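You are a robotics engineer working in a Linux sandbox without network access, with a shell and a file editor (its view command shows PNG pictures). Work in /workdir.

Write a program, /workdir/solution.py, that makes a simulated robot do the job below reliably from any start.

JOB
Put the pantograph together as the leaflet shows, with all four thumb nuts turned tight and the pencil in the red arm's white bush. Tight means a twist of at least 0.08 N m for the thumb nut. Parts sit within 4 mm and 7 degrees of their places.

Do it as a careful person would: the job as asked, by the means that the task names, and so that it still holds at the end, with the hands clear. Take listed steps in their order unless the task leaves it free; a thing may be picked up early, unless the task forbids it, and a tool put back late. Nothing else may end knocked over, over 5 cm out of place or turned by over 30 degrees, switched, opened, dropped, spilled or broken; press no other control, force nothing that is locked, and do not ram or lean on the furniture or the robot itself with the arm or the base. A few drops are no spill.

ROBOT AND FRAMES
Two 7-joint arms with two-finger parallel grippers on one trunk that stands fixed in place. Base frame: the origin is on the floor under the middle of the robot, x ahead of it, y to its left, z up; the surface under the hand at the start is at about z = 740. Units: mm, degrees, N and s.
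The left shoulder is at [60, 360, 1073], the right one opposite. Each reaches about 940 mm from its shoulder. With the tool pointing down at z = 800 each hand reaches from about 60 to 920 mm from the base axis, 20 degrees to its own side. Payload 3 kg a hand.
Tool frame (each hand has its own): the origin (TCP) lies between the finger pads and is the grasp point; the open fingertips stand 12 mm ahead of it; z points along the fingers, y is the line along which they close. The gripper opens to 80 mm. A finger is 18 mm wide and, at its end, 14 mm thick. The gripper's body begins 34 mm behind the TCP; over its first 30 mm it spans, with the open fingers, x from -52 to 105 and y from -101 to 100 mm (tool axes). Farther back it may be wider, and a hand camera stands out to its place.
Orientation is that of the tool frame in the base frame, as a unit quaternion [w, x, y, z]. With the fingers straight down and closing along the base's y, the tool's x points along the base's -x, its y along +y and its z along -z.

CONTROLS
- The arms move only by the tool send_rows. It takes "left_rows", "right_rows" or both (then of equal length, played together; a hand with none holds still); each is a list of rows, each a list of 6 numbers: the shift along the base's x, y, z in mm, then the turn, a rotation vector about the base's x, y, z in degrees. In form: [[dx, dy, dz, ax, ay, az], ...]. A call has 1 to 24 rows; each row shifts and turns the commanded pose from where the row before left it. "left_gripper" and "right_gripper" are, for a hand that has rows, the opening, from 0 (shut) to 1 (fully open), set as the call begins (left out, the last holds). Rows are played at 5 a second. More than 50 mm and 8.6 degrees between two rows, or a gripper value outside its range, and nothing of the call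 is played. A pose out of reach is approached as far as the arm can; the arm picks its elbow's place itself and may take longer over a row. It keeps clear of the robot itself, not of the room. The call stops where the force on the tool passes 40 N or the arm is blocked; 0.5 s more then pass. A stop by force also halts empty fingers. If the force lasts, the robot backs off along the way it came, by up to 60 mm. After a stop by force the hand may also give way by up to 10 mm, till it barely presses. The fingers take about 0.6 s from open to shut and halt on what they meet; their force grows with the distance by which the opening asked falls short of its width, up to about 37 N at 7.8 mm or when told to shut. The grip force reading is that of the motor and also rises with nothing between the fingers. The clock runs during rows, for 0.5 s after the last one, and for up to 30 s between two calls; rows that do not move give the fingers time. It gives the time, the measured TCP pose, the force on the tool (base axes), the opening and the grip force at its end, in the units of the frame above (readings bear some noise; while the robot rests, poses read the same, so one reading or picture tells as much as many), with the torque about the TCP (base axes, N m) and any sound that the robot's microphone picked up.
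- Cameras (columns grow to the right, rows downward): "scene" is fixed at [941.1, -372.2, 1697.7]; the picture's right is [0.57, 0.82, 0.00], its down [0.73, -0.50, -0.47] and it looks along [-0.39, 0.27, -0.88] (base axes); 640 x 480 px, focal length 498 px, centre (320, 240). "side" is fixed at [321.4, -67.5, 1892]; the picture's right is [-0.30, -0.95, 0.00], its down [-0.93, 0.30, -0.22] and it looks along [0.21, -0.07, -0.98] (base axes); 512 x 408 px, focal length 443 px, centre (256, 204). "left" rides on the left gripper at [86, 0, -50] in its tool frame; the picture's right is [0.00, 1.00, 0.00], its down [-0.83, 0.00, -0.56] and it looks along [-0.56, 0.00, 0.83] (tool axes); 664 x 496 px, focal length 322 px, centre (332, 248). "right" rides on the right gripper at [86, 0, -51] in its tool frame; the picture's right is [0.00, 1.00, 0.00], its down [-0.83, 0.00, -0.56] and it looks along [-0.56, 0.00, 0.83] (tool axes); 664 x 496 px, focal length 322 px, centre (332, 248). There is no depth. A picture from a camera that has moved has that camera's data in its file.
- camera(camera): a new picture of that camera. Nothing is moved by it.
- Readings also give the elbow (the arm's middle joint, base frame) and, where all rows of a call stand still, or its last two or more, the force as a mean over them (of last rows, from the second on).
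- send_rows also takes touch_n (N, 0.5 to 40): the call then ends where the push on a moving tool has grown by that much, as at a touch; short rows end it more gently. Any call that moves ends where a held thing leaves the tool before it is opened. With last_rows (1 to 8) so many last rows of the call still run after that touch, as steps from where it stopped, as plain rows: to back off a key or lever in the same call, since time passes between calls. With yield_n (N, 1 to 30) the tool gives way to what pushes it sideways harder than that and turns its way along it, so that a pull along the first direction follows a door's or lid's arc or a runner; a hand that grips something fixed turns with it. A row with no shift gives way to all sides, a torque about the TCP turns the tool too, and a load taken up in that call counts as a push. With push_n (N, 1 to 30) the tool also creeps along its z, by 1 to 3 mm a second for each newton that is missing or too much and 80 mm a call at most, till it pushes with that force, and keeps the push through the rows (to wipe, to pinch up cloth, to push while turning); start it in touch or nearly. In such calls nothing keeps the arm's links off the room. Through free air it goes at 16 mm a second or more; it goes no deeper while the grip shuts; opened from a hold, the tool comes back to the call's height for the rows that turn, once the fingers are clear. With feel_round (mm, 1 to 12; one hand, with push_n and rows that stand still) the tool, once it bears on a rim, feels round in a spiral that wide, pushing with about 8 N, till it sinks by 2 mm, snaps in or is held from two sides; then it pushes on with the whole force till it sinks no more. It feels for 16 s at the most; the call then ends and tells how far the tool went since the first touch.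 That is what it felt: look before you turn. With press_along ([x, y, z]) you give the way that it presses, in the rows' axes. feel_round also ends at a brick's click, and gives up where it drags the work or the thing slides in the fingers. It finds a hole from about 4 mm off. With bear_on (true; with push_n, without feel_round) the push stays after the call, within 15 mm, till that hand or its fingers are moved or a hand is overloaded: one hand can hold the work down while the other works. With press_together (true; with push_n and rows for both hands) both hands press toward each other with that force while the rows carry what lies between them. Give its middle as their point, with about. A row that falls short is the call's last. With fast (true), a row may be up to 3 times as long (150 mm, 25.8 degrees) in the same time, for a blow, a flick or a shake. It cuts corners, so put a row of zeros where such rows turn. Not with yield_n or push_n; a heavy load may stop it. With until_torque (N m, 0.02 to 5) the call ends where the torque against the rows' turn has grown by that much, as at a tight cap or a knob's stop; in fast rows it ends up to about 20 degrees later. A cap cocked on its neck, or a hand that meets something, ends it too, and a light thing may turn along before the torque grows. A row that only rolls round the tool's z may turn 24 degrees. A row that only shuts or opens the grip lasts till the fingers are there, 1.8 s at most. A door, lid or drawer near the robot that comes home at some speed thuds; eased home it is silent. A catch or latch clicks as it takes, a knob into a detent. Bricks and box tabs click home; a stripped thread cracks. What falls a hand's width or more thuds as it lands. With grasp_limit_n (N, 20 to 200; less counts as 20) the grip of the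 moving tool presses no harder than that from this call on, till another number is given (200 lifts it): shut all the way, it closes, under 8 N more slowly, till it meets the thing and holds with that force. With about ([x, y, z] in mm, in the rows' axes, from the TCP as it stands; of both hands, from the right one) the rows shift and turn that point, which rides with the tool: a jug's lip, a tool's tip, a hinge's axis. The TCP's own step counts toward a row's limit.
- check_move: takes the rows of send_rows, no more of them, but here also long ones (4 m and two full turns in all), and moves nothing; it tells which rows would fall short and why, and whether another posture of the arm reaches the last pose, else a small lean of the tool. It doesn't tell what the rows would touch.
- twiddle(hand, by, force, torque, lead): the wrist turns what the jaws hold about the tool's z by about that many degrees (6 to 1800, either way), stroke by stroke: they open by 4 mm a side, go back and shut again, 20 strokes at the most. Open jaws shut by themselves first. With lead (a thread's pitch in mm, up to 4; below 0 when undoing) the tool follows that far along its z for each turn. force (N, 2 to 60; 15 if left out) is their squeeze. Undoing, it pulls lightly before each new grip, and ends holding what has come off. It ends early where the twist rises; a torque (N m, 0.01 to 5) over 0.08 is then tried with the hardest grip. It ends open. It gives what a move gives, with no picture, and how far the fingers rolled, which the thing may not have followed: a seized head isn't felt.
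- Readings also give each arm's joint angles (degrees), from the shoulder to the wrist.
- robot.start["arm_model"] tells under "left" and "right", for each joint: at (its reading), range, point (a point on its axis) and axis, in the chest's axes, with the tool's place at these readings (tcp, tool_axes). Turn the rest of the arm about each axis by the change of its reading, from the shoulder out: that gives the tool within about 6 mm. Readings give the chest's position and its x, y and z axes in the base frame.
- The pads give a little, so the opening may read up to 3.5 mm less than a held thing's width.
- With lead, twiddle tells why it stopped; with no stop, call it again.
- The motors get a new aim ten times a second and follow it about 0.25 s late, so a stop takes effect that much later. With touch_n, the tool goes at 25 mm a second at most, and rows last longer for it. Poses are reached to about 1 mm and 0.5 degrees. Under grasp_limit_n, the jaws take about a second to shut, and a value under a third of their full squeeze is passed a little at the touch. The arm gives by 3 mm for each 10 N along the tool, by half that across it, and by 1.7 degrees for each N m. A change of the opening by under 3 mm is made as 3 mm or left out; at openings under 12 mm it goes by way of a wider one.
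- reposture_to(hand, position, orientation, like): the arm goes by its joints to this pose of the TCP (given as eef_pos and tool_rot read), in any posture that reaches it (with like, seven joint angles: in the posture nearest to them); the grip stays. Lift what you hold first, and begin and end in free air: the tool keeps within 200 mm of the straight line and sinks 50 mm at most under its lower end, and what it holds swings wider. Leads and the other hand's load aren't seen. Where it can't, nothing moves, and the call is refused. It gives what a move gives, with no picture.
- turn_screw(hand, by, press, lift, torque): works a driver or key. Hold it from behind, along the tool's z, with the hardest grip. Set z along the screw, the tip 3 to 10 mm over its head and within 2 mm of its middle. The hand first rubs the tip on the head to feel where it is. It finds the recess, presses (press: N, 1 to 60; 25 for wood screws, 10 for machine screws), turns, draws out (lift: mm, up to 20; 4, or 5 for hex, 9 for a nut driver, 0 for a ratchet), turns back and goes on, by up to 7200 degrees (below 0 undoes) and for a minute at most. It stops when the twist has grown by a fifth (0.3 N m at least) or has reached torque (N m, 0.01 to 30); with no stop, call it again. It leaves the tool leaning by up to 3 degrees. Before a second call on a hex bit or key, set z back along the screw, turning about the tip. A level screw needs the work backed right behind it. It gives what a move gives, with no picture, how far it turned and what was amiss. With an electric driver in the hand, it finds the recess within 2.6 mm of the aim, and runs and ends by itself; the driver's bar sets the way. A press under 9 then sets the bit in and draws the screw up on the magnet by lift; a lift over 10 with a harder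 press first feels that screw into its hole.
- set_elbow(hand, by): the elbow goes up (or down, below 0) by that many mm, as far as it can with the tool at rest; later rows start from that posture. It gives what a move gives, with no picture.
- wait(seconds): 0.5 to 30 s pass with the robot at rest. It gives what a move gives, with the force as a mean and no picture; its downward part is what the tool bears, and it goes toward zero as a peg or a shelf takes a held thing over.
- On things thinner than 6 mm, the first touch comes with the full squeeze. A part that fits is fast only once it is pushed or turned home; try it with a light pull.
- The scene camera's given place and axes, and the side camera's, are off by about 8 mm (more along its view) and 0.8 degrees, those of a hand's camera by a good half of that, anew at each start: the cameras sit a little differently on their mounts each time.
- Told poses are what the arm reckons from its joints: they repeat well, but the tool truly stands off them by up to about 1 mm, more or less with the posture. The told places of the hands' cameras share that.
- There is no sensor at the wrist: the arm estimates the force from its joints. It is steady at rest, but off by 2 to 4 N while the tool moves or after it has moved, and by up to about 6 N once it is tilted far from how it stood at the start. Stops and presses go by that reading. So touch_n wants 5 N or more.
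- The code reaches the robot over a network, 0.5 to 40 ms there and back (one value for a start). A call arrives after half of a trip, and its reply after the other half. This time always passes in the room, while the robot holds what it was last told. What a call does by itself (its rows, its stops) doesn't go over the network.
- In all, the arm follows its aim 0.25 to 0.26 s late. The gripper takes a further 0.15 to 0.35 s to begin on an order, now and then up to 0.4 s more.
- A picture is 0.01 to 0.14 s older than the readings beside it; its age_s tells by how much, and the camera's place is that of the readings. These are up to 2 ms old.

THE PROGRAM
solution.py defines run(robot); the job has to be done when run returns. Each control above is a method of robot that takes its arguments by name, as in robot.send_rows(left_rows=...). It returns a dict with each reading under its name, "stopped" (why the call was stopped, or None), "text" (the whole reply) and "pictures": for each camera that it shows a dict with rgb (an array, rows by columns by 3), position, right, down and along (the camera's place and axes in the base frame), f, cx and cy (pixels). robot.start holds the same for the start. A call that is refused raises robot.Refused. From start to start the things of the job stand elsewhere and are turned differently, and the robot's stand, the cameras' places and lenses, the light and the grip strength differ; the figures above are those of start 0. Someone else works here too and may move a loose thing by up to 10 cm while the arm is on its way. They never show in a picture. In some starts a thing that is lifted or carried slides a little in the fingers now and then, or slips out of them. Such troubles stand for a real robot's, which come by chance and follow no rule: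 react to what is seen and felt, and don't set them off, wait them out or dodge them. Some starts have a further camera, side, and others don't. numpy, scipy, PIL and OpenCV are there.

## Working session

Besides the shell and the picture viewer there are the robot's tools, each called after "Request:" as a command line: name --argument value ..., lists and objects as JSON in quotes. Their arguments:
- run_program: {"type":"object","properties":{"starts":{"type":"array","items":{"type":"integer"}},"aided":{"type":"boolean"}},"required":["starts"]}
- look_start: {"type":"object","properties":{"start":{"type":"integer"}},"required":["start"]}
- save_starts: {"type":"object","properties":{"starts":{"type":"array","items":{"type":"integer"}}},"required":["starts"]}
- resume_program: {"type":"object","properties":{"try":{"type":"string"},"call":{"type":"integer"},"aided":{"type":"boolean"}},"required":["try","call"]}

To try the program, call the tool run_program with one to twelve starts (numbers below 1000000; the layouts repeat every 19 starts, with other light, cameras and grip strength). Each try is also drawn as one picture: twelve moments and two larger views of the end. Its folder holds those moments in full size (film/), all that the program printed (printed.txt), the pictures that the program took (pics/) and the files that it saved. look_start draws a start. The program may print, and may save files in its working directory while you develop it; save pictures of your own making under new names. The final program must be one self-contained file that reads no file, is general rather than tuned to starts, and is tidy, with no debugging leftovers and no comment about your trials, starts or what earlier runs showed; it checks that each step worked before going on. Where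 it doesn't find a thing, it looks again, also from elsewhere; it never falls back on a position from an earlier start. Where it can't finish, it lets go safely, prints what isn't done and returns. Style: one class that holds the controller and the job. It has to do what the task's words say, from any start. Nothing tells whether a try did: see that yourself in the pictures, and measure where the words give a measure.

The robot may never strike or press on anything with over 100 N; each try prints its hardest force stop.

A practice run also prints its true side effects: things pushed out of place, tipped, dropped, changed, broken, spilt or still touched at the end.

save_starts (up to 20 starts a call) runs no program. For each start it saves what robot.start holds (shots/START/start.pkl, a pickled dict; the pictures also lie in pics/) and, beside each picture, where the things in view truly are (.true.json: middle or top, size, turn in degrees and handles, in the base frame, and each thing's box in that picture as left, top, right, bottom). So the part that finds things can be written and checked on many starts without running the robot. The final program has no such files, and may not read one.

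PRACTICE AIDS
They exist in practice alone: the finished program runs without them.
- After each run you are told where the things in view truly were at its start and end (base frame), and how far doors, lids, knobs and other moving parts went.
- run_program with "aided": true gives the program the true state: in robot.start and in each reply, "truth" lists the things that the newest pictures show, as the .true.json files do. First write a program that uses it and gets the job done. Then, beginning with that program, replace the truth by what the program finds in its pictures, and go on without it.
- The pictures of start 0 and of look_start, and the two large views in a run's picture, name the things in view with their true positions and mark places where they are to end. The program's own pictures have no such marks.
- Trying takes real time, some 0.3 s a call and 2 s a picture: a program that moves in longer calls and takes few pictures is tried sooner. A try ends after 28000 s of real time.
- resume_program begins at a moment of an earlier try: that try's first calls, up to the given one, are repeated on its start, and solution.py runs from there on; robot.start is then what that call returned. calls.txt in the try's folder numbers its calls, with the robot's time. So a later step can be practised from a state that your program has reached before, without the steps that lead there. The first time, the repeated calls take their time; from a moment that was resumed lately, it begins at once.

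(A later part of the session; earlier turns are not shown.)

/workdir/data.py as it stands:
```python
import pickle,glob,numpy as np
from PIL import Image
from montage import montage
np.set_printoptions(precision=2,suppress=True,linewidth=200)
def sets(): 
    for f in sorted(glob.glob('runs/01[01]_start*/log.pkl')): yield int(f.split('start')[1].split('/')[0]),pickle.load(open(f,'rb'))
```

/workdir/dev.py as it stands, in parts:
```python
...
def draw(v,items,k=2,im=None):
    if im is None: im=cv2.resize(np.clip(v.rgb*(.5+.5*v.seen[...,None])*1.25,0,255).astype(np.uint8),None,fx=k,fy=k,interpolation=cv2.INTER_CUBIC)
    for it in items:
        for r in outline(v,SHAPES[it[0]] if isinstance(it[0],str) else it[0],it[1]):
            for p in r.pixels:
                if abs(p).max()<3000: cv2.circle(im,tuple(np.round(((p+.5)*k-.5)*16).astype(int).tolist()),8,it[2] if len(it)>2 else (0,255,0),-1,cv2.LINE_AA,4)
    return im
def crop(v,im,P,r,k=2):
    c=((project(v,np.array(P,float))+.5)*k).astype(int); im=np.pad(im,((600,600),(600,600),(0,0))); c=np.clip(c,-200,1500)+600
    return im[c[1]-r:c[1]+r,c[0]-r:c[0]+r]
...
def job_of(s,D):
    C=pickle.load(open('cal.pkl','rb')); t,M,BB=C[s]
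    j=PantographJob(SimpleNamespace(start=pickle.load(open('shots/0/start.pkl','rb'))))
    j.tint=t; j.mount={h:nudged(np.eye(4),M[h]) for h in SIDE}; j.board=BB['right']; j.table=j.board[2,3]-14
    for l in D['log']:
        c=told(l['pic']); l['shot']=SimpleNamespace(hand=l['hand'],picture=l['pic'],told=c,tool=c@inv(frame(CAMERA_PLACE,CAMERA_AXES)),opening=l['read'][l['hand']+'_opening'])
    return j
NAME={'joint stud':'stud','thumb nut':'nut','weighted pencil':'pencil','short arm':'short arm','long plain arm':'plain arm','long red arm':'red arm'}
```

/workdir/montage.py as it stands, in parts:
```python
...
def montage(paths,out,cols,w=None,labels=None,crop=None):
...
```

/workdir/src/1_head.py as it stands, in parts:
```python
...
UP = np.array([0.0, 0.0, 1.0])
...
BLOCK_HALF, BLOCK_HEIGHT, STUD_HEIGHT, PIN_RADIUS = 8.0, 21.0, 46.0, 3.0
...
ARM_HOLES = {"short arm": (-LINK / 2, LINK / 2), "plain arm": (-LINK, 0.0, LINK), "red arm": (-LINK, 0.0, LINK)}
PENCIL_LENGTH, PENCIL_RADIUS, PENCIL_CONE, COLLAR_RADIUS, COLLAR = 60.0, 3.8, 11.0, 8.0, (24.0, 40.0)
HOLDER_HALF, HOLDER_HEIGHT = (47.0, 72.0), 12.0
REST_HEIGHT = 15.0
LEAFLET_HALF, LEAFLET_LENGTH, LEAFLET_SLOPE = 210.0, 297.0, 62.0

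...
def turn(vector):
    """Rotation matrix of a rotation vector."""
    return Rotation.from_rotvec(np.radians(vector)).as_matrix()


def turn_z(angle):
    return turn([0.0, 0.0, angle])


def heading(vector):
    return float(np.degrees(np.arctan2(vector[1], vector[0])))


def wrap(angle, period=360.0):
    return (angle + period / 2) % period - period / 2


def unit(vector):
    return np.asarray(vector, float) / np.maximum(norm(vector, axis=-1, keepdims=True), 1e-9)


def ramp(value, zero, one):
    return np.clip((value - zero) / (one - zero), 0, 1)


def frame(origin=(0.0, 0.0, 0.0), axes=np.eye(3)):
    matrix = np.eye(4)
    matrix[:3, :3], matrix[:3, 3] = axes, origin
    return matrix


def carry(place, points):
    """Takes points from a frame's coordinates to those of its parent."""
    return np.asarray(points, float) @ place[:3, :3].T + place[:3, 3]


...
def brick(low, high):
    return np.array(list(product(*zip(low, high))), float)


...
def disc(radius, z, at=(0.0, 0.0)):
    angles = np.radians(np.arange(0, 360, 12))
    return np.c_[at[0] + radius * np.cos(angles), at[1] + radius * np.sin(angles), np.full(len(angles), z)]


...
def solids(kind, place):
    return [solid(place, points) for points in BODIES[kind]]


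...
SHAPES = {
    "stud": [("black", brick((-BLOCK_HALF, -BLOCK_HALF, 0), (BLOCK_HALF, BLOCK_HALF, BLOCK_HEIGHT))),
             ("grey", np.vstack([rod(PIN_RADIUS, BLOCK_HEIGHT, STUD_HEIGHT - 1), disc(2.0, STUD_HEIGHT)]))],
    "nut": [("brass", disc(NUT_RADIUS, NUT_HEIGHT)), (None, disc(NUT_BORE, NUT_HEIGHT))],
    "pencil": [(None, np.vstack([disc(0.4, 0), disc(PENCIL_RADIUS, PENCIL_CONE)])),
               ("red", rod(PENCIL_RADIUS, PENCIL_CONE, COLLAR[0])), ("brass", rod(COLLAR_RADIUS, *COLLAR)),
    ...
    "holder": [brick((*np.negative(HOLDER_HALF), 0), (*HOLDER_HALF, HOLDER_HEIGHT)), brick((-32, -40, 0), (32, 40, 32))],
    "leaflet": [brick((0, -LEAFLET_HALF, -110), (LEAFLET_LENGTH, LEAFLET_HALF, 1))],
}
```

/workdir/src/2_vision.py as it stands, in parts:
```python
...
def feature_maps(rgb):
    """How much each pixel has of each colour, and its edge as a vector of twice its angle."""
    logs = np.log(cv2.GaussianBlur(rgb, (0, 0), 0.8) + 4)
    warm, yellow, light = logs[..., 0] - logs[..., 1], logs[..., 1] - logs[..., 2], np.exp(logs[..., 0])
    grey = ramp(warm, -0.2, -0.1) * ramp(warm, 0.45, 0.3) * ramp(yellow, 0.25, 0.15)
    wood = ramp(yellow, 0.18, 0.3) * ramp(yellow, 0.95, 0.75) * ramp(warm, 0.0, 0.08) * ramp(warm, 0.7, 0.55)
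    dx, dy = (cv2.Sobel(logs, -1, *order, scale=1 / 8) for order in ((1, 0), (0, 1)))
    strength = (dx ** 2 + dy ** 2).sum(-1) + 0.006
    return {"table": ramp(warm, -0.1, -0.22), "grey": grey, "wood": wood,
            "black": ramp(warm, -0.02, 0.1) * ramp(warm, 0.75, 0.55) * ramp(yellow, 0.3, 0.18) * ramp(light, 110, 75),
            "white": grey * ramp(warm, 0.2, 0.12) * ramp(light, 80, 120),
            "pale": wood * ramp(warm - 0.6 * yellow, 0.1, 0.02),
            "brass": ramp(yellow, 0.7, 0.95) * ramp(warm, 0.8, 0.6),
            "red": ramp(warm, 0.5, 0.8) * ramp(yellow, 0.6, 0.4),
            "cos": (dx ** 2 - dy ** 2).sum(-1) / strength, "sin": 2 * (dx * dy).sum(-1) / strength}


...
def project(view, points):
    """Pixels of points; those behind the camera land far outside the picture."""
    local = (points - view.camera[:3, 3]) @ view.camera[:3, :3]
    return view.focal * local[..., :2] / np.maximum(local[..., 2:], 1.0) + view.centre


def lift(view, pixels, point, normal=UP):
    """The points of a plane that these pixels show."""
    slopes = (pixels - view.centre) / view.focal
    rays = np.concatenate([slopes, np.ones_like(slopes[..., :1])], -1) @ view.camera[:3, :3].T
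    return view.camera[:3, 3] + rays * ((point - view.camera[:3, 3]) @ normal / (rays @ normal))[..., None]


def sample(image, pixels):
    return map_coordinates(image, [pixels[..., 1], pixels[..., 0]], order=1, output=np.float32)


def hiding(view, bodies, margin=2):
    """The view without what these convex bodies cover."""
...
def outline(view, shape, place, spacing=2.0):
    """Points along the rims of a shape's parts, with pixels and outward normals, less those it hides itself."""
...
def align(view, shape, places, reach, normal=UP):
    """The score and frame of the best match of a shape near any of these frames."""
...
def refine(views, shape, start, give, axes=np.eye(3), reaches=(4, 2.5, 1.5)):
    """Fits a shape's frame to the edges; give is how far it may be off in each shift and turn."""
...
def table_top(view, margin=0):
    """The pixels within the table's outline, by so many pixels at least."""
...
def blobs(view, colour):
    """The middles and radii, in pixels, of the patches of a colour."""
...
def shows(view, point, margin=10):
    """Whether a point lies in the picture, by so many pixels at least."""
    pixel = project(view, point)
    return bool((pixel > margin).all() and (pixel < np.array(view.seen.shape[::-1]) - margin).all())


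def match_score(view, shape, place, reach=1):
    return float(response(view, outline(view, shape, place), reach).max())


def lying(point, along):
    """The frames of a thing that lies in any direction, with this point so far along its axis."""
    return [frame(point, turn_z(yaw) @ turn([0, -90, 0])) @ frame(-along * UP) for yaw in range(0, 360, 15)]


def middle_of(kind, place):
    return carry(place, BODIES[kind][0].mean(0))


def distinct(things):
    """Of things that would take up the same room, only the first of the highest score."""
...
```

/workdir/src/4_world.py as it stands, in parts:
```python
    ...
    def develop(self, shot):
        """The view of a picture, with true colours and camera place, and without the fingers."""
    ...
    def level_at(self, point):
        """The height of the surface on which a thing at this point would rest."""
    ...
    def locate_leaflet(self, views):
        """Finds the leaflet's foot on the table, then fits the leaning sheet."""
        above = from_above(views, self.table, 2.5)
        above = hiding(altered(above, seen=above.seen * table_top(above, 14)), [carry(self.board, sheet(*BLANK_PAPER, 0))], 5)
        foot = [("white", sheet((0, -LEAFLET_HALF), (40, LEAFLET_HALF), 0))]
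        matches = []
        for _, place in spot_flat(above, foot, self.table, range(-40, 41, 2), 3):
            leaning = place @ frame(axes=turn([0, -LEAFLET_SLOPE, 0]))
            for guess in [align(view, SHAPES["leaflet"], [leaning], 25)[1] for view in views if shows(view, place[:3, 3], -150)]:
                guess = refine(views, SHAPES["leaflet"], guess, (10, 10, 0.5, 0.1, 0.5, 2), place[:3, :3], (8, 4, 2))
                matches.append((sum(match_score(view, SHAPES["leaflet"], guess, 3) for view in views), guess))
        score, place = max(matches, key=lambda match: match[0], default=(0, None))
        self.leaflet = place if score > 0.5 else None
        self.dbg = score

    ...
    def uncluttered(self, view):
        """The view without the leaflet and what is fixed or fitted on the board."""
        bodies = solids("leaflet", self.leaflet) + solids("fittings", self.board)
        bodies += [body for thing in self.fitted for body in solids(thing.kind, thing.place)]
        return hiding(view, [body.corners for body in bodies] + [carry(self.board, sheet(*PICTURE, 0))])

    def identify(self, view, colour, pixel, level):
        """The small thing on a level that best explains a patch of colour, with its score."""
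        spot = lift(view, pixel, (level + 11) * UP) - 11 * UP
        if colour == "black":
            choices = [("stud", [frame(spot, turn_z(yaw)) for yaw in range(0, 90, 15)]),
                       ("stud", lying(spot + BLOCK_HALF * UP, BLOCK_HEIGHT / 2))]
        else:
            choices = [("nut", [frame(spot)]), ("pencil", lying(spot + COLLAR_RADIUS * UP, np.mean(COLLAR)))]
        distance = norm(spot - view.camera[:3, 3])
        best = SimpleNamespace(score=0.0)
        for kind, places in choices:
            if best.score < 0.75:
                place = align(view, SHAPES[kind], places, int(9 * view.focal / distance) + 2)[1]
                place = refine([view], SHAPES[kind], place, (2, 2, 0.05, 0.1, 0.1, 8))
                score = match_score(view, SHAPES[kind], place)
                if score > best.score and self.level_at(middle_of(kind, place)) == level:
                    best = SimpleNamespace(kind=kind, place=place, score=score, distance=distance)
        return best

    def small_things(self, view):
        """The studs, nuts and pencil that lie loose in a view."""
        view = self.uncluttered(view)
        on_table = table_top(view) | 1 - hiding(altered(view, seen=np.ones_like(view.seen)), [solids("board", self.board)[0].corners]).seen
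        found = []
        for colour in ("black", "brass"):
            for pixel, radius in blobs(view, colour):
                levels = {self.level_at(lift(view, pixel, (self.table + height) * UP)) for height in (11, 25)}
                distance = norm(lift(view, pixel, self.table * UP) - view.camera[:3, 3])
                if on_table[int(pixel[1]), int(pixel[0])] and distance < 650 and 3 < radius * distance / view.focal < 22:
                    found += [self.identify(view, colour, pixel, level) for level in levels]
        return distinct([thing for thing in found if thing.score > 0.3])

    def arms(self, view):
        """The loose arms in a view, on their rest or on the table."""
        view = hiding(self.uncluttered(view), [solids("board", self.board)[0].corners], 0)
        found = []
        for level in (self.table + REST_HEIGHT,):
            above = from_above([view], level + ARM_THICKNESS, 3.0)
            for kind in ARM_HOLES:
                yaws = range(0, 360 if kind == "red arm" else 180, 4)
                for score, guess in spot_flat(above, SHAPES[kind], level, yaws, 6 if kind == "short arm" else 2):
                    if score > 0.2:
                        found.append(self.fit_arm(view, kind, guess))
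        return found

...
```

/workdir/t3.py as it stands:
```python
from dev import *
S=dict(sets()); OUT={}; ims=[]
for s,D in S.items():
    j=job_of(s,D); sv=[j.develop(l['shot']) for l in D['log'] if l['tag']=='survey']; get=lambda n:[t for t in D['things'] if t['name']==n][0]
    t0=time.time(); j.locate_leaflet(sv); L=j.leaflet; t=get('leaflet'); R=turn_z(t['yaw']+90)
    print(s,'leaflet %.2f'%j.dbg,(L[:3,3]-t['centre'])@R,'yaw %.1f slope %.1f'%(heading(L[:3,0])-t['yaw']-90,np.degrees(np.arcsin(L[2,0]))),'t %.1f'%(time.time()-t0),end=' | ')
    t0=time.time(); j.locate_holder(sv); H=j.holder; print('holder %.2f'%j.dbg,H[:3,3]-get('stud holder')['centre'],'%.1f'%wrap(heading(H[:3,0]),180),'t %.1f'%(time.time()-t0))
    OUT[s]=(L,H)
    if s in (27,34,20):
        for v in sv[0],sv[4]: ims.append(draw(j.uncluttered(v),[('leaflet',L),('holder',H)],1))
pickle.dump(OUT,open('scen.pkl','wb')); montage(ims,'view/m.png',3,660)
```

View /workdir/view/m.png

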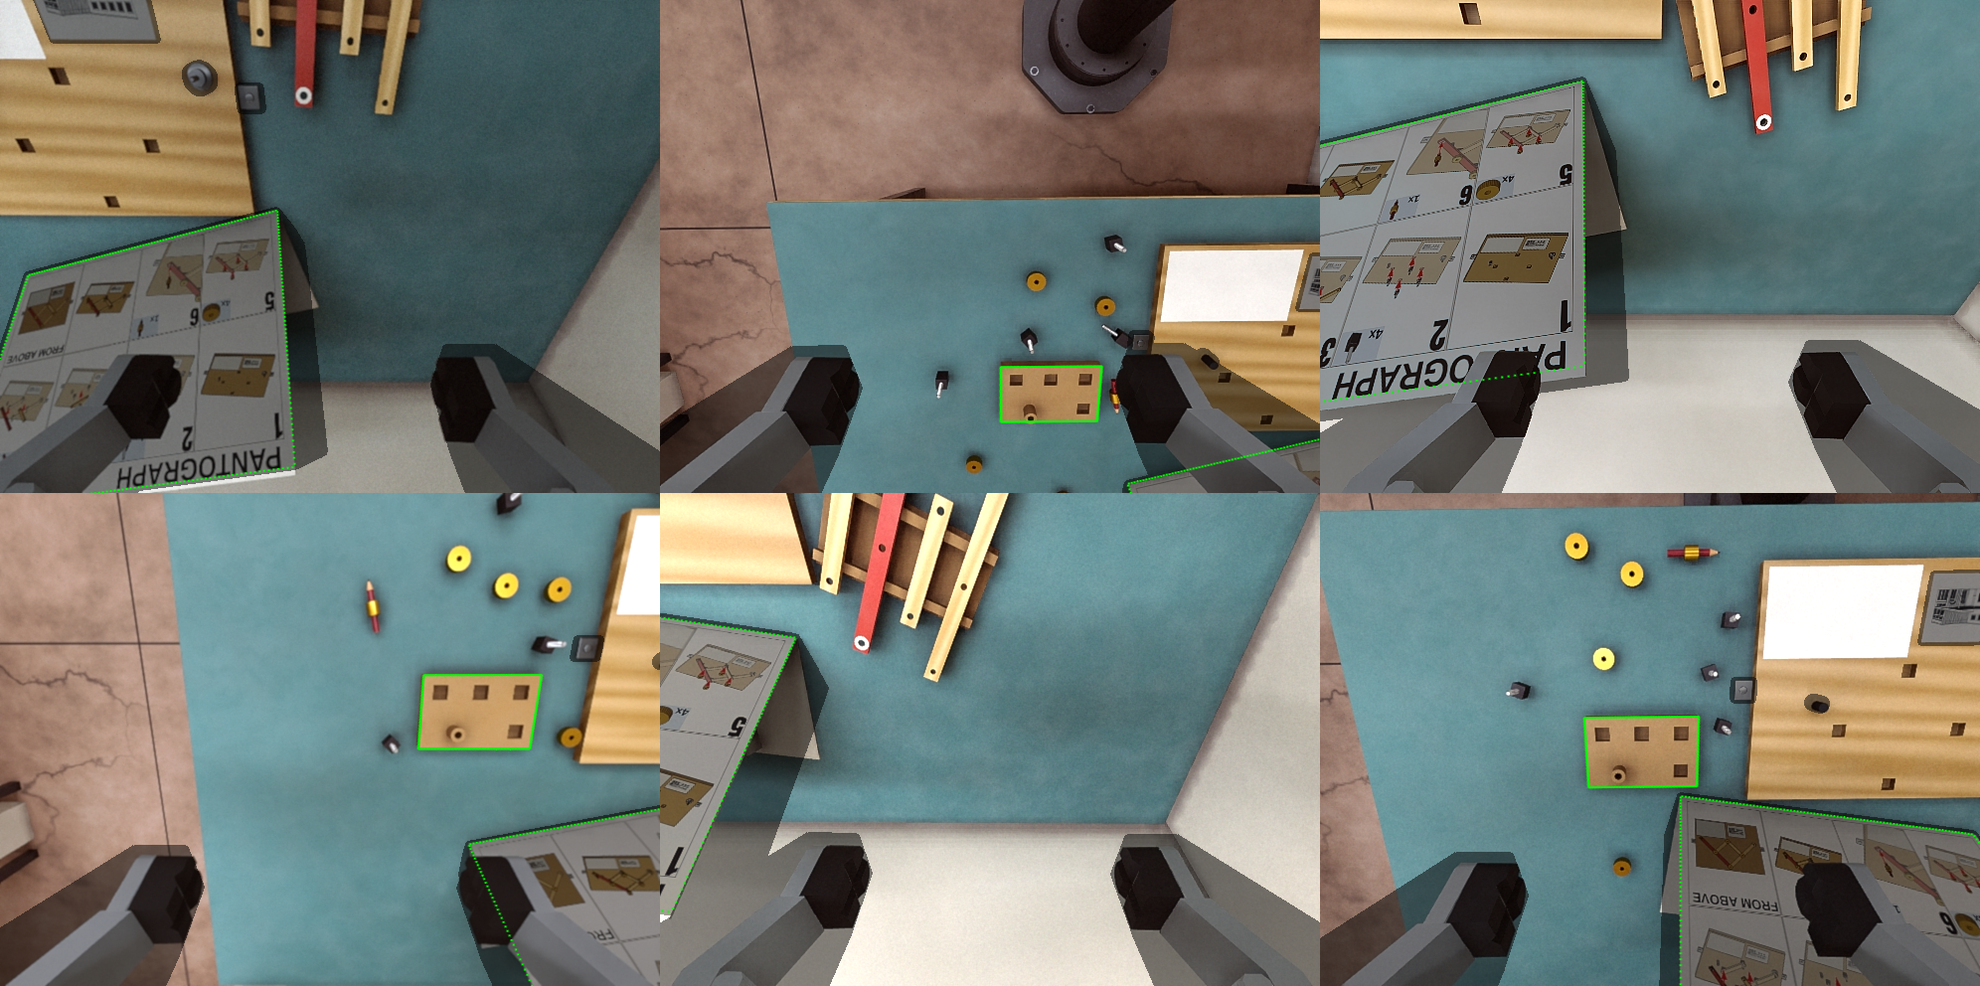

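```bash
cd /workdir && python - <<'E'
p='/workdir/src/4_world.py'; s=open(p).read()
s=s.replace("leaning = place @ frame(axes=turn([0, -LEAFLET_SLOPE, 0]))","leaning = place @ frame(LEAFLET_RISE * UP, turn([0, -LEAFLET_SLOPE, 0]))").replace("(10, 10, 0.5, 0.1, 0.5, 2)","(10, 10, 0.1, 0.02, 0.05, 2)")
open(p,'w').write(s)
p='/workdir/src/1_head.py'; s=open(p).read()
s=s.replace("LEAFLET_SLOPE = 210.0, 297.0, 62.0","LEAFLET_SLOPE, LEAFLET_RISE = 210.0, 297.0, 62.0, 3.0").replace("brick((0, -LEAFLET_HALF, -110), (LEAFLET_LENGTH, LEAFLET_HALF, 1))","brick((-2, -LEAFLET_HALF - 2, -70), (LEAFLET_LENGTH + 4, LEAFLET_HALF + 2, 1))")
open(p,'w').write(s)
E
python t3.py | cut -c1-80
cat > t4.py <<'E'
from dev import *
S=dict(sets()); SC=pickle.load(open('scen.pkl','rb')); ims=[]; lab=[]; R=[]
for s,D in S.items():
    j=job_of(s,D); j.leaflet,j.holder=SC[s]; T=[t for t in D['things'] if NAME.get(t['name']) in('stud','nut','pencil')]; seen=set(); tt=0;n=0
    for i,l in enumerate(D['log']):
        if l['tag']=='board' or (l['hand']=='left' and l['tag']=='close'): continue
        v=j.develop(l['shot']); t0=time.time(); F=j.small_things(v); tt+=time.time()-t0; n+=1; hit=set()
        for f in F:
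            c=carry(f.place,[0,0,{'stud':23,'nut':7,'pencil':30}[f.kind]]); d=[norm(c-t['centre']) if NAME[t['name']]==f.kind else 99 for t in T]; k=int(np.argmin(d)); t=T[k]
            ey=0 if f.kind=='nut' else wrap(heading(f.place[:3,0])-t['yaw'],90) if f.place[2,2]>.5 else wrap(heading(-f.place[:3,2])-t['yaw']-90)
            if d[k]<8: hit.add(k)
            tgt=l['tag']=='close' and l['thing']['centre']==t['centre'] and d[k]<8
            R.append((f.kind,tgt,d[k],abs(ey),f.score,f.distance))
            if d[k]>4 or (tgt and abs(ey)>4):
                ims.append(crop(v,draw(v,[(f.kind,f.place)]),c,90)); lab.append('%d/%d %s %.2f d%.0f y%.0f r%d'%(s,i,f.kind,f.score,d[k],ey,f.distance))
        if l['tag']=='survey': seen|=hit
        for k,t in enumerate(T):
            c=np.array(t['centre']); u=j.uncluttered(v)
            if k not in hit and shows(v,c,25) and sample(u.seen,project(v,c[None]))[0]>.5 and norm(c-v.camera[:3,3])<480:
                ims.append(crop(v,draw(u,[]),c,90)); lab.append('%d/%d MISS r%d'%(s,i,norm(c-v.camera[:3,3])))
    print(s,'survey found',len(seen),'of',len(T),'t %.2f'%(tt/n))
for k in ('stud','nut','pencil'):
    for tg in (True,False):
        a=np.array([r[2:] for r in R if r[0]==k and r[1]==tg and r[2]<8]); print(k,tg,len(a),'d',np.percentile(a[:,0],[50,95,100]),'yaw',np.percentile(a[:,1],[50,95,100]),'score',np.percentile(a[:,2],[0,5,50]))
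print(len(ims)); montage(ims[:66],'view/m.png',11,None,lab)
E
python t4.py
```

```text
21 leaflet 2.45 [ -95.48    1.2  -129.75] yaw 0.2 slope 62.0 t 1.8 | holder 0.87
27 leaflet 2.77 [ -96.91   -1.8  -130.4 ] yaw 0.1 slope 62.0 t 1.8 | holder 0.86
19 leaflet 2.72 [ -94.79    0.77 -130.04] yaw -0.3 slope 62.0 t 1.8 | holder 0.9
20 leaflet 3.51 [ -95.06   -0.32 -130.81] yaw 0.2 slope 61.9 t 2.0 | holder 0.91
22 leaflet 3.34 [ -95.65    1.1  -130.09] yaw 0.2 slope 62.0 t 2.1 | holder 0.96
23 leaflet 3.61 [ -96.25   -1.7  -130.21] yaw 0.4 slope 62.0 t 1.9 | holder 0.95
24 leaflet 3.15 [ -95.64    0.97 -130.29] yaw -0.4 slope 61.9 t 2.0 | holder 0.9
25 leaflet 2.51 [ -94.73    0.13 -129.89] yaw 0.1 slope 62.0 t 1.5 | holder 0.87
30 leaflet 2.99 [ -96.02    2.2  -130.51] yaw -0.4 slope 62.0 t 1.9 | holder 0.9
32 leaflet 2.54 [ -95.48   -0.66 -129.9 ] yaw 0.0 slope 62.0 t 1.8 | holder 0.95
34 leaflet 3.50 [ -96.01   -0.84 -130.09] yaw 0.4 slope 61.9 t 2.1 | holder 0.94
36 leaflet 3.87 [ -94.73   -0.92 -129.77] yaw 0.2 slope 62.0 t 2.1 | holder 0.94
21 survey found 9 of 9 t 0.33
27 survey found 9 of 9 t 0.46
19 survey found 7 of 9 t 0.36
20 survey found 8 of 9 t 0.40
22 survey found 9 of 9 t 0.29
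23 survey found 9 of 9 t 0.50
24 survey found 9 of 9 t 0.40
25 survey found 9 of 9 t 0.46
30 survey found 8 of 9 t 0.35
32 survey found 8 of 9 t 0.40
34 survey found 8 of 9 t 0.39
36 survey found 8 of 9 t 0.37
stud True 42 d [0.77 1.79 2.64] yaw [ 0.4   2.15 57.94] score [0.55 0.69 0.76]
stud False 216 d [1.32 2.93 7.98] yaw [ 1.27 29.84 59.69] score [0.32 0.47 0.68]
nut True 39 d [0.89 1.5  1.96] yaw [0. 0. 0.] score [0.67 0.71 0.87]
nut False 209 d [0.97 2.24 7.18] yaw [0. 0. 0.] score [0.36 0.59 0.86]
pencil True 9 d [1.74 2.25 2.26] yaw [  1.16 108.68 178.12] score [0.55 0.59 0.69]
pencil False 55 d [1.72 3.05 3.93] yaw [  1.21 178.63 179.64] score [0.36 0.42 0.6 ]
101
```

View /workdir/view/m.png

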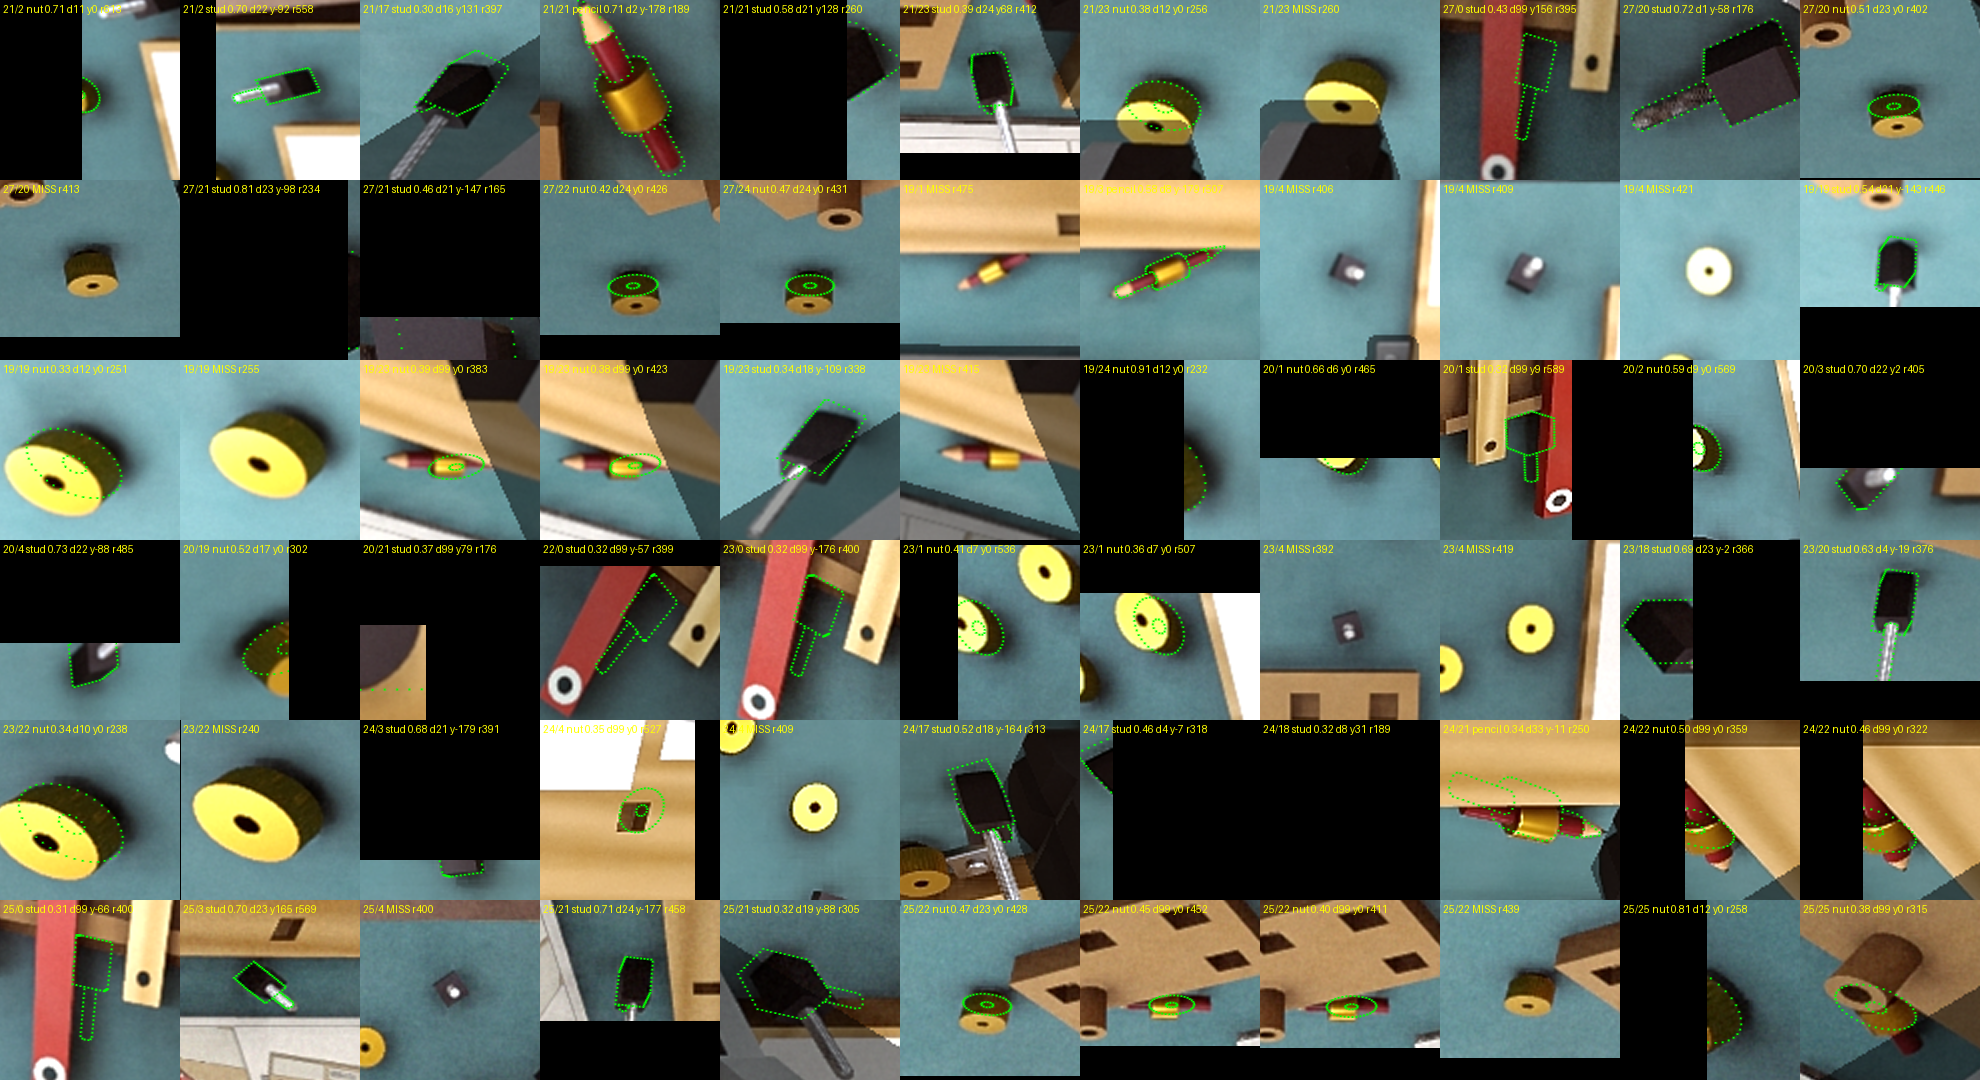

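```bash
cd /workdir && cat > /tmp/a.py <<'E'
import sys; sys.path.insert(0,'/workdir')
from dev import *
S=dict(sets()); SC=pickle.load(open('scen.pkl','rb')); ims=[]
for s,D in S.items():
    j=job_of(s,D); t=[t for t in D['things'] if t['name']=='weighted pencil']
    if not t: continue
    t=t[0]; c=np.array(t['centre']); best=None
    for l in D['log']:
        if l['hand']!='right': continue
        v=j.develop(l['shot']); d=c-v.camera[:3,3]; a=turn_z(t['yaw']+90)[:,0]
        q=abs(unit(d)@a)*300+norm(d)
        if shows(v,c,60) and sample(v.seen,project(v,c[None]))[0]>.5 and (best is None or q<best[0]): best=(q,v,d,a)
    if not best: continue
    q,v,d,a=best; b=unit(np.cross(a,d))
    g=c+np.arange(-40,40,.125)[None,:,None]*-a+np.arange(-14,14,.125)[:,None,None]*b
    im=np.clip(cv2.remap(v.rgb,project(v,g).astype(np.float32),None,cv2.INTER_CUBIC)*1.3,0,255).astype(np.uint8)
    for x in range(0,640,40): cv2.line(im,(x,0),(x,14 if x%80 else 30),(0,255,0),1); cv2.putText(im,str(x//8-10),(x+2,24),0,.4,(0,255,0))
    ims.append(im); print(s,t['tilt'],t['centre'],round(q),unit(d)@a)
montage(ims,'view/m.png',3)
E
python /tmp/a.py
```

```text
21 91 [657.0, -103.0, 748.0] 318 0.4601419466599999
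27 91 [724.0, -146.0, 748.0] 283 0.37661688253420766
19 91 [698.0, -79.0, 748.0] 259 -0.2666521876575274
20 91 [387.0, -282.0, 748.0] 294 -0.05126323177471987
23 90 [512.0, -224.0, 748.0] 278 0.30704230673405836
24 91 [647.0, -102.0, 748.0] 208 0.14999896531545523
25 91 [756.0, -346.0, 748.0] 304 -0.4153620896983343
30 91 [491.0, -94.0, 748.0] 310 -0.3826633664232993
32 91 [504.0, -268.0, 748.0] 242 -0.08766803431519574
36 91 [421.0, -99.0, 748.0] 303 -0.4307158133689115
```

View /workdir/view/m.png

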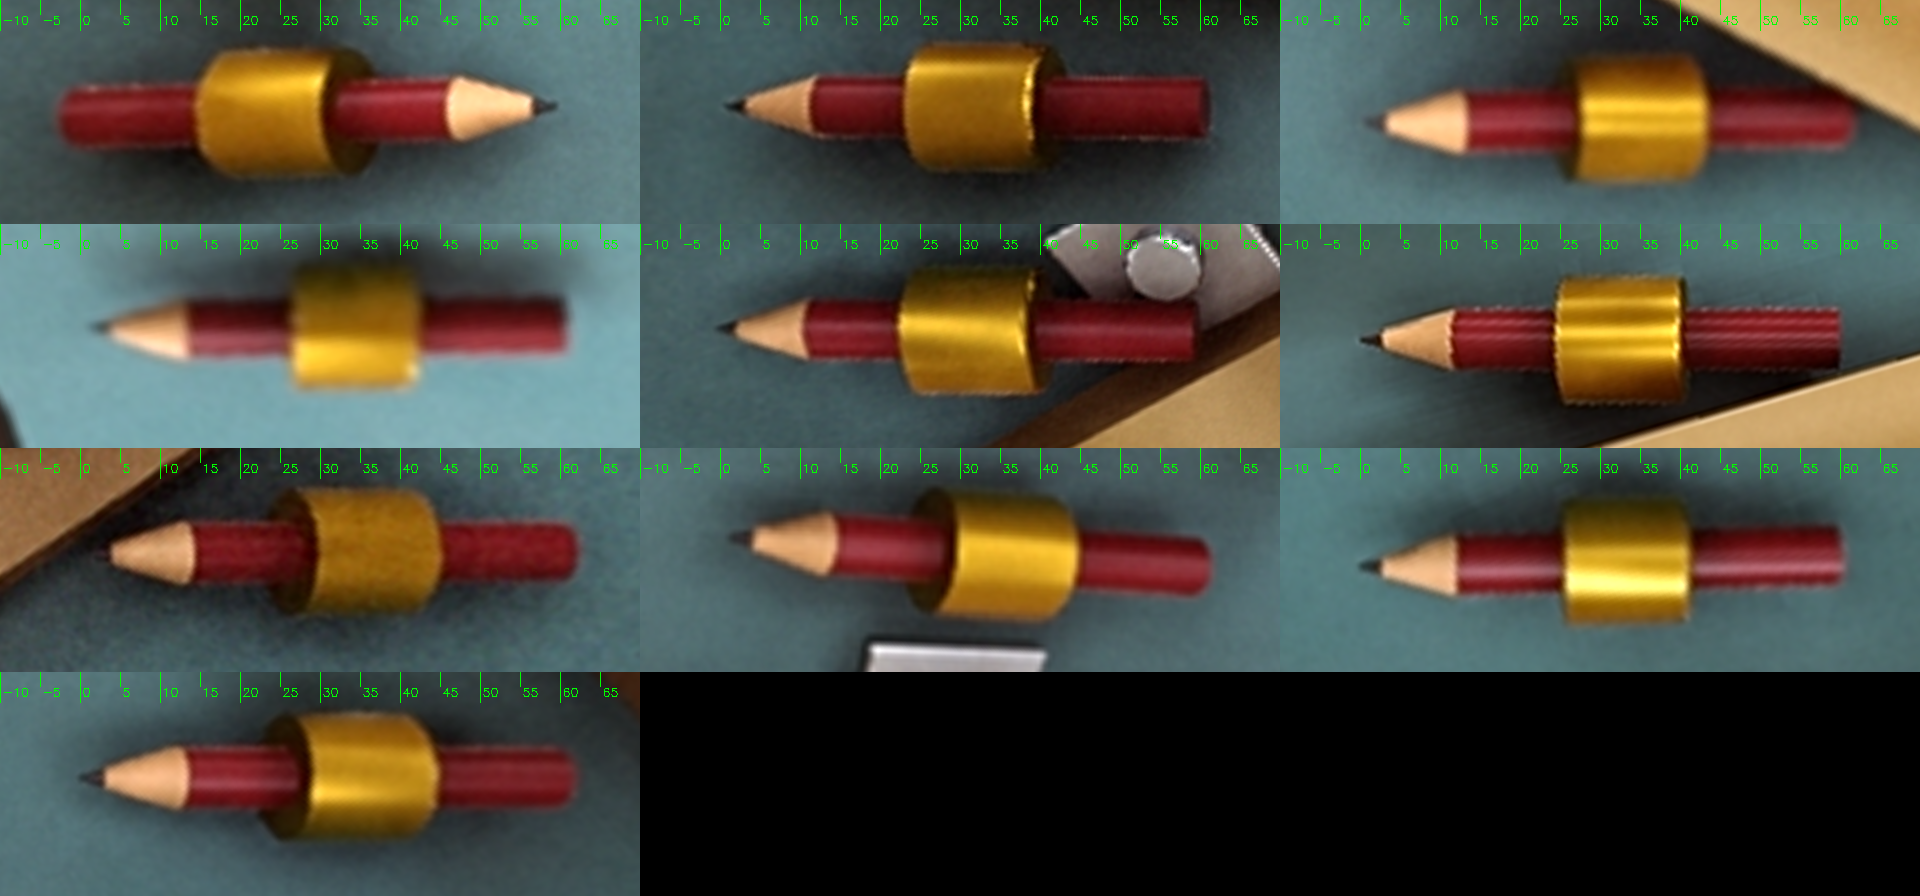

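```bash
cd /workdir && python - <<'E'
p='/workdir/src/1_head.py'; s=open(p).read()
s=s.replace("60.0, 3.8, 11.0, 8.0, (24.0, 40.0)","60.0, 3.8, 12.0, 8.0, (25.4, 41.4)").replace('''(None, np.vstack([disc(0.4, 0), disc(PENCIL_RADIUS, PENCIL_CONE)]))''','''("wood", np.vstack([disc(1.2, 3), disc(PENCIL_RADIUS, PENCIL_CONE)]))''')
open(p,'w').write(s)
p='/workdir/src/2_vision.py'; s=open(p).read()
s=s.replace('''"black": ramp(warm, -0.02, 0.1) * ramp(warm, 0.75, 0.55) * ramp(yellow, 0.3, 0.18) * ramp(light, 110, 75),''','''"black": ramp(warm, -0.06, 0.06) * ramp(warm, 0.75, 0.55) * ramp(yellow, 0.3, 0.18) * ramp(light, 150, 110),''')
s=s.replace('''"brass": ramp(yellow, 0.7, 0.95) * ramp(warm, 0.8, 0.6),''','''"brass": np.maximum(ramp(yellow, 0.7, 0.95) * ramp(warm, 0.8, 0.6), glare),''')
s=s.replace('''    dx, dy = (cv2.Sobel''','''    glare = ramp(light, 190, 215) * ramp(yellow - 5 * np.abs(warm - 0.0) + 0.3, 0.2, 0.4) * ramp(yellow, 0.1, 0.2)
    dx, dy = (cv2.Sobel''')
s+='''

def shown_part(view, shape, place):
    """The share of a shape's outline that is in the picture and not covered."""
    return float(sample(view.seen, np.vstack([rim.pixels for rim in outline(view, shape, place)])).mean())
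'''
open(p,'w').write(s)
p='/workdir/src/4_world.py'; s=open(p).read()
a=s.index('    def identify('); b=s.index('    def arms(')
s=s[:a]+'''    def identify(self, view, colour, pixel, level):
        """The small thing on a level that best explains a patch of colour, with its score."""
        spot = lift(view, pixel, (level + 11) * UP) - 11 * UP
        if colour == "black":
            choices = [("stud", [frame(spot, turn_z(yaw)) for yaw in range(0, 90, 15)]),
                       ("stud", lying(spot + BLOCK_HALF * UP, BLOCK_HEIGHT / 2))]
        else:
            choices = [("nut", [frame(spot)]), ("pencil", lying(spot + COLLAR_RADIUS * UP, np.mean(COLLAR)))]
        distance = norm(spot - view.camera[:3, 3])
        best = SimpleNamespace(score=0.0)
        for kind, places in choices:
            if best.score < 0.75:
                place = align(view, SHAPES[kind], places, int(13 * view.focal / distance) + 2)[1]
                place = refine([view], SHAPES[kind], place, (2, 2, 0.05, 0.1, 0.1, 8))
                score = match_score(view, SHAPES[kind], place)
                if score > best.score + 0.03 and self.level_at(middle_of(kind, place)) == level:
                    best = SimpleNamespace(kind=kind, place=place, score=score, distance=distance)
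        return best

    def small_things(self, view):
        """The studs, nuts and pencil that lie loose in a view."""
        clean = self.uncluttered(view)
        on_table = table_top(view) | 1 - hiding(view, [solids("board", self.board)[0].corners]).seen
        found = []
        for colour in ("black", "brass"):
            for pixel, radius in blobs(clean, colour):
                ray = lift(view, pixel, self.table * UP) - view.camera[:3, 3]
                if on_table[int(pixel[1]), int(pixel[0])] and unit(ray)[2] < -0.5 and 3 < radius * norm(ray) / view.focal < 22:
                    levels = {self.level_at(lift(view, pixel, (self.table + height) * UP)) for height in (11, 25)}
                    found += [self.identify(clean, colour, pixel, level) for level in levels]
        return distinct([thing for thing in found
                         if thing.score > 0.4 and shown_part(view, SHAPES[thing.kind], thing.place) > 0.93])

'''+s[b:]
open(p,'w').write(s)
s=open('t4.py').read()
s=s.replace("wrap(heading(-f.place[:3,2])-t['yaw']-90)","wrap(heading(-f.place[:3,2])-t['yaw']-90-180*(s==21)) if f.kind=='pencil' else 0").replace("and norm(c-v.camera[:3,3])<480","and unit(c-v.camera[:3,3])[2]<-.55").replace("shows(v,c,25)","shows(v,c,40)").replace("(tgt and abs(ey)>4)","(tgt and abs(ey)>4) or abs(ey)>90")
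open('t4.py','w').write(s)
E
python t4.py
```

```text
21 survey found 9 of 9 t 0.27
27 survey found 9 of 9 t 0.35
19 survey found 9 of 9 t 0.31
20 survey found 7 of 9 t 0.35
22 survey found 9 of 9 t 0.25
23 survey found 9 of 9 t 0.41
24 survey found 9 of 9 t 0.27
25 survey found 9 of 9 t 0.34
30 survey found 9 of 9 t 0.29
32 survey found 9 of 9 t 0.31
34 survey found 9 of 9 t 0.30
36 survey found 8 of 9 t 0.28
stud True 42 d [0.77 1.79 2.64] yaw [0.37 1.9  2.81] score [0.53 0.71 0.77]
stud False 175 d [1.09 2.27 2.99] yaw [ 0.85  5.98 10.74] score [0.42 0.57 0.71]
nut True 39 d [0.89 1.5  1.96] yaw [0. 0. 0.] score [0.85 0.86 0.87]
nut False 177 d [0.94 1.94 2.78] yaw [0. 0. 0.] score [0.62 0.79 0.86]
pencil True 9 d [0.98 1.3  1.35] yaw [1.07 3.48 4.56] score [0.58 0.64 0.77]
pencil False 40 d [0.88 2.51 4.7 ] yaw [1.24 5.24 7.92] score [0.42 0.46 0.62]
15
```

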